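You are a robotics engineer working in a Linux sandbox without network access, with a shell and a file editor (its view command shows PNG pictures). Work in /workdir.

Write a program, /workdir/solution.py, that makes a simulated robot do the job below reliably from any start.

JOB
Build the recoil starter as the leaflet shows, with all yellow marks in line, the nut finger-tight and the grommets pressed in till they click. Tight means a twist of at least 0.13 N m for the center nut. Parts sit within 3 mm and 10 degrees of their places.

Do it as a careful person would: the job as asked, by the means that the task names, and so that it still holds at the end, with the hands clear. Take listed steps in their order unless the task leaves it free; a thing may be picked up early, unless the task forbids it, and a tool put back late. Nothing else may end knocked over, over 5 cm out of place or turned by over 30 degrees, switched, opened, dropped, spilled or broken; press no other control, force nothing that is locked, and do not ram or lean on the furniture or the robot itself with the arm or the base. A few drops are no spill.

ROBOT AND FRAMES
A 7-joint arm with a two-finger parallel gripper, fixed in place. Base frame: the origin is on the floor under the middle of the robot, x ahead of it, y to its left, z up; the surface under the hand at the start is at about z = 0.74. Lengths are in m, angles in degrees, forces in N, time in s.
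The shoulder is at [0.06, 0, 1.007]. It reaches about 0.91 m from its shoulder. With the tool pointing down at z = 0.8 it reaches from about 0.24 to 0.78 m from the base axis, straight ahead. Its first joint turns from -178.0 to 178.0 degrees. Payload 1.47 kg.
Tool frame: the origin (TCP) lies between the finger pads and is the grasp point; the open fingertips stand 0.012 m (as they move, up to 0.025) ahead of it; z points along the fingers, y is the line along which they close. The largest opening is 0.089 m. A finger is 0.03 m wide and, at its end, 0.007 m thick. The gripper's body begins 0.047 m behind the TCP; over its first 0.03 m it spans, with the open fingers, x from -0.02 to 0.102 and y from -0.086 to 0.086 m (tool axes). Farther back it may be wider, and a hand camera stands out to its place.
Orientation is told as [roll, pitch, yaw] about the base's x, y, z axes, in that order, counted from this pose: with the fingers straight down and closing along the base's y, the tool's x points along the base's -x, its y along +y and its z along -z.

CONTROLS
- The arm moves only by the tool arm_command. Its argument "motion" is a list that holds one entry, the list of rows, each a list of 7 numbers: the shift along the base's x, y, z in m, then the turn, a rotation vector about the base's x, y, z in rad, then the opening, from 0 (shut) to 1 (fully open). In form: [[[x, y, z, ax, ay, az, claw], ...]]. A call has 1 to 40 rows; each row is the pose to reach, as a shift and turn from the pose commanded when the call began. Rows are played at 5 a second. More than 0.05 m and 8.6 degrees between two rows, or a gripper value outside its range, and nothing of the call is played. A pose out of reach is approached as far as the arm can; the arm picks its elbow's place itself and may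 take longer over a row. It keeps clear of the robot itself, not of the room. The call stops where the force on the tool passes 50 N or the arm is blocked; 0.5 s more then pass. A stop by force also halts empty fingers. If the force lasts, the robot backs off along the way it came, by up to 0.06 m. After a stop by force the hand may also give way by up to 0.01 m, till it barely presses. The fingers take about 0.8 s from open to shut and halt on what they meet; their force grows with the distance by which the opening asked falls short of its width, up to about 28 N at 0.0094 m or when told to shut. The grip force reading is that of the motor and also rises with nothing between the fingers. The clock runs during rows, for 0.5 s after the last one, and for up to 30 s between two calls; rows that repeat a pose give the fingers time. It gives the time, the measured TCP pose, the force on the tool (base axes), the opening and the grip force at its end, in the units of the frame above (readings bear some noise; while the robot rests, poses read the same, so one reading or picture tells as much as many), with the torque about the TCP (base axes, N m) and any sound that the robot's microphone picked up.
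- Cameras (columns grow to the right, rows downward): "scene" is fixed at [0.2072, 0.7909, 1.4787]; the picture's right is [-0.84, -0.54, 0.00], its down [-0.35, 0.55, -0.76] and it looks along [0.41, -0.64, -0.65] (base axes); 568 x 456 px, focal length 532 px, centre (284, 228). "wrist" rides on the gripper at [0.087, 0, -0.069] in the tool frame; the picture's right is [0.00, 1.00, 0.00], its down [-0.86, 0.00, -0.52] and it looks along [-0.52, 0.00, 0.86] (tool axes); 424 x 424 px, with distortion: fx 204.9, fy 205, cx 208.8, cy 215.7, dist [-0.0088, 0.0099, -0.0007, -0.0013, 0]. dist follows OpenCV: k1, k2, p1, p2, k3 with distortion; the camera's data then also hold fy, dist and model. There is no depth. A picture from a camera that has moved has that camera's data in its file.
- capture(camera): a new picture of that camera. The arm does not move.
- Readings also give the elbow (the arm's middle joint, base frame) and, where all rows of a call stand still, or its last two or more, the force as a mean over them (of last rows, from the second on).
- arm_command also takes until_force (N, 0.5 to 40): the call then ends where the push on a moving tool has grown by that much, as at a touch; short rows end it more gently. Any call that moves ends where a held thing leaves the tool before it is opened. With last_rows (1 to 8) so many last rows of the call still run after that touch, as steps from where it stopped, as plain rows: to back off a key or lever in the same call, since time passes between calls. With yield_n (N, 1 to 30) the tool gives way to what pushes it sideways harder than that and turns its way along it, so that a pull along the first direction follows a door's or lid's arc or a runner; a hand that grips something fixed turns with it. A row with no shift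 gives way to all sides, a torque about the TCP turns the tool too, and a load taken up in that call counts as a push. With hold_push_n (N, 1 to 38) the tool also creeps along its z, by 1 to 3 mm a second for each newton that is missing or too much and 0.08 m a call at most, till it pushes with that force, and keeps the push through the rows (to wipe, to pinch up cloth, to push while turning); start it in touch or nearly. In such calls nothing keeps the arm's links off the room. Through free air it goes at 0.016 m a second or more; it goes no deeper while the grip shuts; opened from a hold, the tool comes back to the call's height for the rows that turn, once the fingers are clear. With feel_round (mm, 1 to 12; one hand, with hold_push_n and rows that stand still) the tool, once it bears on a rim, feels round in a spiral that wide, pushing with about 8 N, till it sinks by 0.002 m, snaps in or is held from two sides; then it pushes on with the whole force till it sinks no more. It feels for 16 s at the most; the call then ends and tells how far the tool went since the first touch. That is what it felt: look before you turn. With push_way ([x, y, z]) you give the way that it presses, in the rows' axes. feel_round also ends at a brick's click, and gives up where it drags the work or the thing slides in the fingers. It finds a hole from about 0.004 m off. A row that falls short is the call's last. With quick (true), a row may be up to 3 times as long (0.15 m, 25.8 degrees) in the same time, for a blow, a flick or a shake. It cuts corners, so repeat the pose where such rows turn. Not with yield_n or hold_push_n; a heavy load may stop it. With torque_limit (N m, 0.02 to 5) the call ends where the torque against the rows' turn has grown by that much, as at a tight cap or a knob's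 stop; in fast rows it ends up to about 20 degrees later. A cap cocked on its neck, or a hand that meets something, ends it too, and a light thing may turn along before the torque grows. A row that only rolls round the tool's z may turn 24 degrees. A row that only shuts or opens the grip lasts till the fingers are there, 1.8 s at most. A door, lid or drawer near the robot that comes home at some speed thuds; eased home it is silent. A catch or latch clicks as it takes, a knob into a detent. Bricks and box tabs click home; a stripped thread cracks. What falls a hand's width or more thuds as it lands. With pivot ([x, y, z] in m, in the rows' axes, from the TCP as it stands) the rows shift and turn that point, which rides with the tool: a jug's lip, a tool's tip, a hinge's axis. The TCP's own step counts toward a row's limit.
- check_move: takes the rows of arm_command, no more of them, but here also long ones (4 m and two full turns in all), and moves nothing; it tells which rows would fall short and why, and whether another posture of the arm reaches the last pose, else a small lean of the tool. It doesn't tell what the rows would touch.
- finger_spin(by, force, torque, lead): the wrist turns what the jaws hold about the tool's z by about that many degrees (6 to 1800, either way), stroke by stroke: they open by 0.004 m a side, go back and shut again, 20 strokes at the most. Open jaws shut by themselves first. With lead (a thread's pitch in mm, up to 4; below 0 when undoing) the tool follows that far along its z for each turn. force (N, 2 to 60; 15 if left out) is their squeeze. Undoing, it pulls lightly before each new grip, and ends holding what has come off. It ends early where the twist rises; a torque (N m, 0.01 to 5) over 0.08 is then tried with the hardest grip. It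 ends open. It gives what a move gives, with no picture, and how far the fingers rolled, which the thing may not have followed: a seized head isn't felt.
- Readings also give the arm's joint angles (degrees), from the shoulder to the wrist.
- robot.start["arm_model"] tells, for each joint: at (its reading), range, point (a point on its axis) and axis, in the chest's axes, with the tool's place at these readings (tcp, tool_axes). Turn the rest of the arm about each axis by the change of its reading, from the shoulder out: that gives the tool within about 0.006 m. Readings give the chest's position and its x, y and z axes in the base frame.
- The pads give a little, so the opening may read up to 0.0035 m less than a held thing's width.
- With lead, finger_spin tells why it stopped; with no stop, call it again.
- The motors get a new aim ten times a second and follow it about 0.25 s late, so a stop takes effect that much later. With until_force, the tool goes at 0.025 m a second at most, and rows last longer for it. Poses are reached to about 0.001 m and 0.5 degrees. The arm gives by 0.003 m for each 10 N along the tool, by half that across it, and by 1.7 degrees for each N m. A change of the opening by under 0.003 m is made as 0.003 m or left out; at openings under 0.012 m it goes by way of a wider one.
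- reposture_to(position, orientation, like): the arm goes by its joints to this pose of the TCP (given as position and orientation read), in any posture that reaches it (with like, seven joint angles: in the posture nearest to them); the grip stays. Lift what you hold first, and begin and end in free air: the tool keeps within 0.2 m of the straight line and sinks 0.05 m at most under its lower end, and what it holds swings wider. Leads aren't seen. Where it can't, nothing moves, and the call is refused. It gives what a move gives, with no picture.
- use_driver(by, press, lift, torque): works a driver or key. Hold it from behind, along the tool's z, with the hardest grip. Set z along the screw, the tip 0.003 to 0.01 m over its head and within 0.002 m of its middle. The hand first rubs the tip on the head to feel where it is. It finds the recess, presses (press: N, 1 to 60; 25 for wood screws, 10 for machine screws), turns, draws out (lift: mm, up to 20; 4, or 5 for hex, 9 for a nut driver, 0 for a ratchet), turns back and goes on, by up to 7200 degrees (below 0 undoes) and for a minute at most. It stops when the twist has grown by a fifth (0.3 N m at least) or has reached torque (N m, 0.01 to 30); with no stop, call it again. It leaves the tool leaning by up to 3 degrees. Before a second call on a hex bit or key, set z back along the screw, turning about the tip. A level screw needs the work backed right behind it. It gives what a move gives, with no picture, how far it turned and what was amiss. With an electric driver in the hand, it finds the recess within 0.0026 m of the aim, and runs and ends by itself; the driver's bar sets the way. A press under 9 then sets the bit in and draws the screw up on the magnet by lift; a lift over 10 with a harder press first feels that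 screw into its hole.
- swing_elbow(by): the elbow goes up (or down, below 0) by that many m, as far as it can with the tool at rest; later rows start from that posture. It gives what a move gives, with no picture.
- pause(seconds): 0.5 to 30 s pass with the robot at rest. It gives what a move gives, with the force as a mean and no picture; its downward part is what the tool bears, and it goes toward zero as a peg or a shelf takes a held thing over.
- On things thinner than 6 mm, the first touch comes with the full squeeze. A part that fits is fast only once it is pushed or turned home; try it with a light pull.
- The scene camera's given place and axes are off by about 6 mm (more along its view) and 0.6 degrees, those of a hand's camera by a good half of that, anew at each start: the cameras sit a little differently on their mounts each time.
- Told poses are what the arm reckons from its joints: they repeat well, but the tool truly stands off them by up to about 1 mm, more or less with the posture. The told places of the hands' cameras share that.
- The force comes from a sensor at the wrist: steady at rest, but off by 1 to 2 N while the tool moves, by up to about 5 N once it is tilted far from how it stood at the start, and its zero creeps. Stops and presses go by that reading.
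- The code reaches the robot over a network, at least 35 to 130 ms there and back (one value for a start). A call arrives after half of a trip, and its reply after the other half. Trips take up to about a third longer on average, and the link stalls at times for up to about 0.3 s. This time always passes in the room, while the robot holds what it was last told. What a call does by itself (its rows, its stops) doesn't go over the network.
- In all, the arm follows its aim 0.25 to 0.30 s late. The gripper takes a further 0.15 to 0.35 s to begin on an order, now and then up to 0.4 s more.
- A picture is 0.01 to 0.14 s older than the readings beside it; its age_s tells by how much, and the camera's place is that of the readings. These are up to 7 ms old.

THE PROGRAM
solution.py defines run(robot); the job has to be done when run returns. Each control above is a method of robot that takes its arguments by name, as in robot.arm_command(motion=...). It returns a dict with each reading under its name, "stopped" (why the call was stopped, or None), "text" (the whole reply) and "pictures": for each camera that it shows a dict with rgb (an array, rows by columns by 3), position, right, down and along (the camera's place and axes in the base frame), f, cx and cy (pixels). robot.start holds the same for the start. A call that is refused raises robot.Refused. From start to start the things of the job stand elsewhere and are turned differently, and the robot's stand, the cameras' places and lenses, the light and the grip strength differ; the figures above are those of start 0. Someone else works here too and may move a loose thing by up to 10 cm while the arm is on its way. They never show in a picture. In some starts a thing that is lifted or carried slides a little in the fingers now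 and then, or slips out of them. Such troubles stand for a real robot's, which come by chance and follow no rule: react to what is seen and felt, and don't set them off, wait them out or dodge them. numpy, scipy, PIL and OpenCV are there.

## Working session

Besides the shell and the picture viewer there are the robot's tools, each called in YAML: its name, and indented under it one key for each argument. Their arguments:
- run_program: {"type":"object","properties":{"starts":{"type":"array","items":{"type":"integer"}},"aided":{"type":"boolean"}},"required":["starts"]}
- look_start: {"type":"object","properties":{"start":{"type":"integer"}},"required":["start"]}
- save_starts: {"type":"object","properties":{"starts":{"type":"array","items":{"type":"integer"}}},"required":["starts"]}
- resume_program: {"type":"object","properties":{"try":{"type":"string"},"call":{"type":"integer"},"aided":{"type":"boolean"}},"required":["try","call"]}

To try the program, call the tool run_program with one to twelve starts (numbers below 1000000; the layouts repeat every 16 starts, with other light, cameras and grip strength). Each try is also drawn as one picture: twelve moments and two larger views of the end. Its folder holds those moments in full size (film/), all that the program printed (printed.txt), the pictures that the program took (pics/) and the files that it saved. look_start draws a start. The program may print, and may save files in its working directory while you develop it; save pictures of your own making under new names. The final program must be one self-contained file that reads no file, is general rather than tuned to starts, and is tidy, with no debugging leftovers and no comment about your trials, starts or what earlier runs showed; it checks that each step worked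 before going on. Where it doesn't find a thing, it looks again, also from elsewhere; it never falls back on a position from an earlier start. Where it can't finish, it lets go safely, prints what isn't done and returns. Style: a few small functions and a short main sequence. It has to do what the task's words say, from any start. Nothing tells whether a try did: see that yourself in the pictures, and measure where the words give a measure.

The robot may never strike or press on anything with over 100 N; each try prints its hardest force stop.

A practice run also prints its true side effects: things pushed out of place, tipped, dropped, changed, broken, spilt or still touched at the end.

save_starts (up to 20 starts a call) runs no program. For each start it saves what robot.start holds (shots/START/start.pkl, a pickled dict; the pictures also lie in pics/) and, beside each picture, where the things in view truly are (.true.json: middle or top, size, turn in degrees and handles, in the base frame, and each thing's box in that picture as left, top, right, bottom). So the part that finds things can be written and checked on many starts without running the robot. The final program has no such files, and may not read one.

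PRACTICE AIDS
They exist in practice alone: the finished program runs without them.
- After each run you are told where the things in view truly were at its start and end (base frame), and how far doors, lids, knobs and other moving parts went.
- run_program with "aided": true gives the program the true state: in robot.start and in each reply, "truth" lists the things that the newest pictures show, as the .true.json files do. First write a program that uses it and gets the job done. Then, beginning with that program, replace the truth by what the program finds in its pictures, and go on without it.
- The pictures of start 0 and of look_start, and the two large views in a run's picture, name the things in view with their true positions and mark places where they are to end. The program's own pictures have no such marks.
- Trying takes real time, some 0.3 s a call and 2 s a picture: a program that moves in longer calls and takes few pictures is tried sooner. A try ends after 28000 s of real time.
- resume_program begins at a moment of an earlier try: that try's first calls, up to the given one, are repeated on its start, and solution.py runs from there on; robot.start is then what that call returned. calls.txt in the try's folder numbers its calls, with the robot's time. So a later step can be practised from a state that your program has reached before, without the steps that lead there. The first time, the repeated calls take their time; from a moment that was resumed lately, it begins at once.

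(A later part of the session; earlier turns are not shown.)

View /workdir/runs/034_start212/film.png

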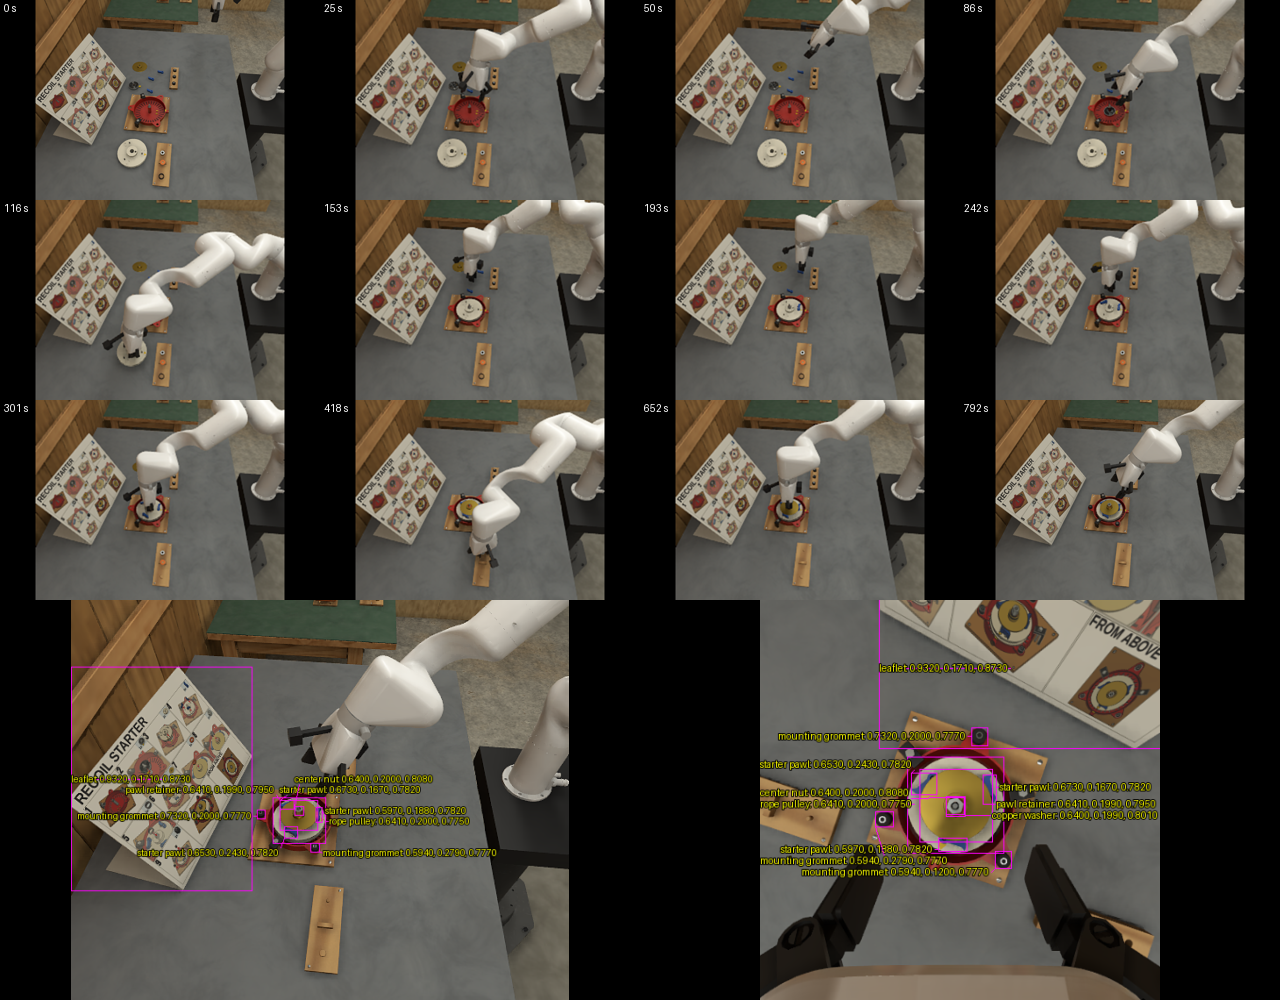

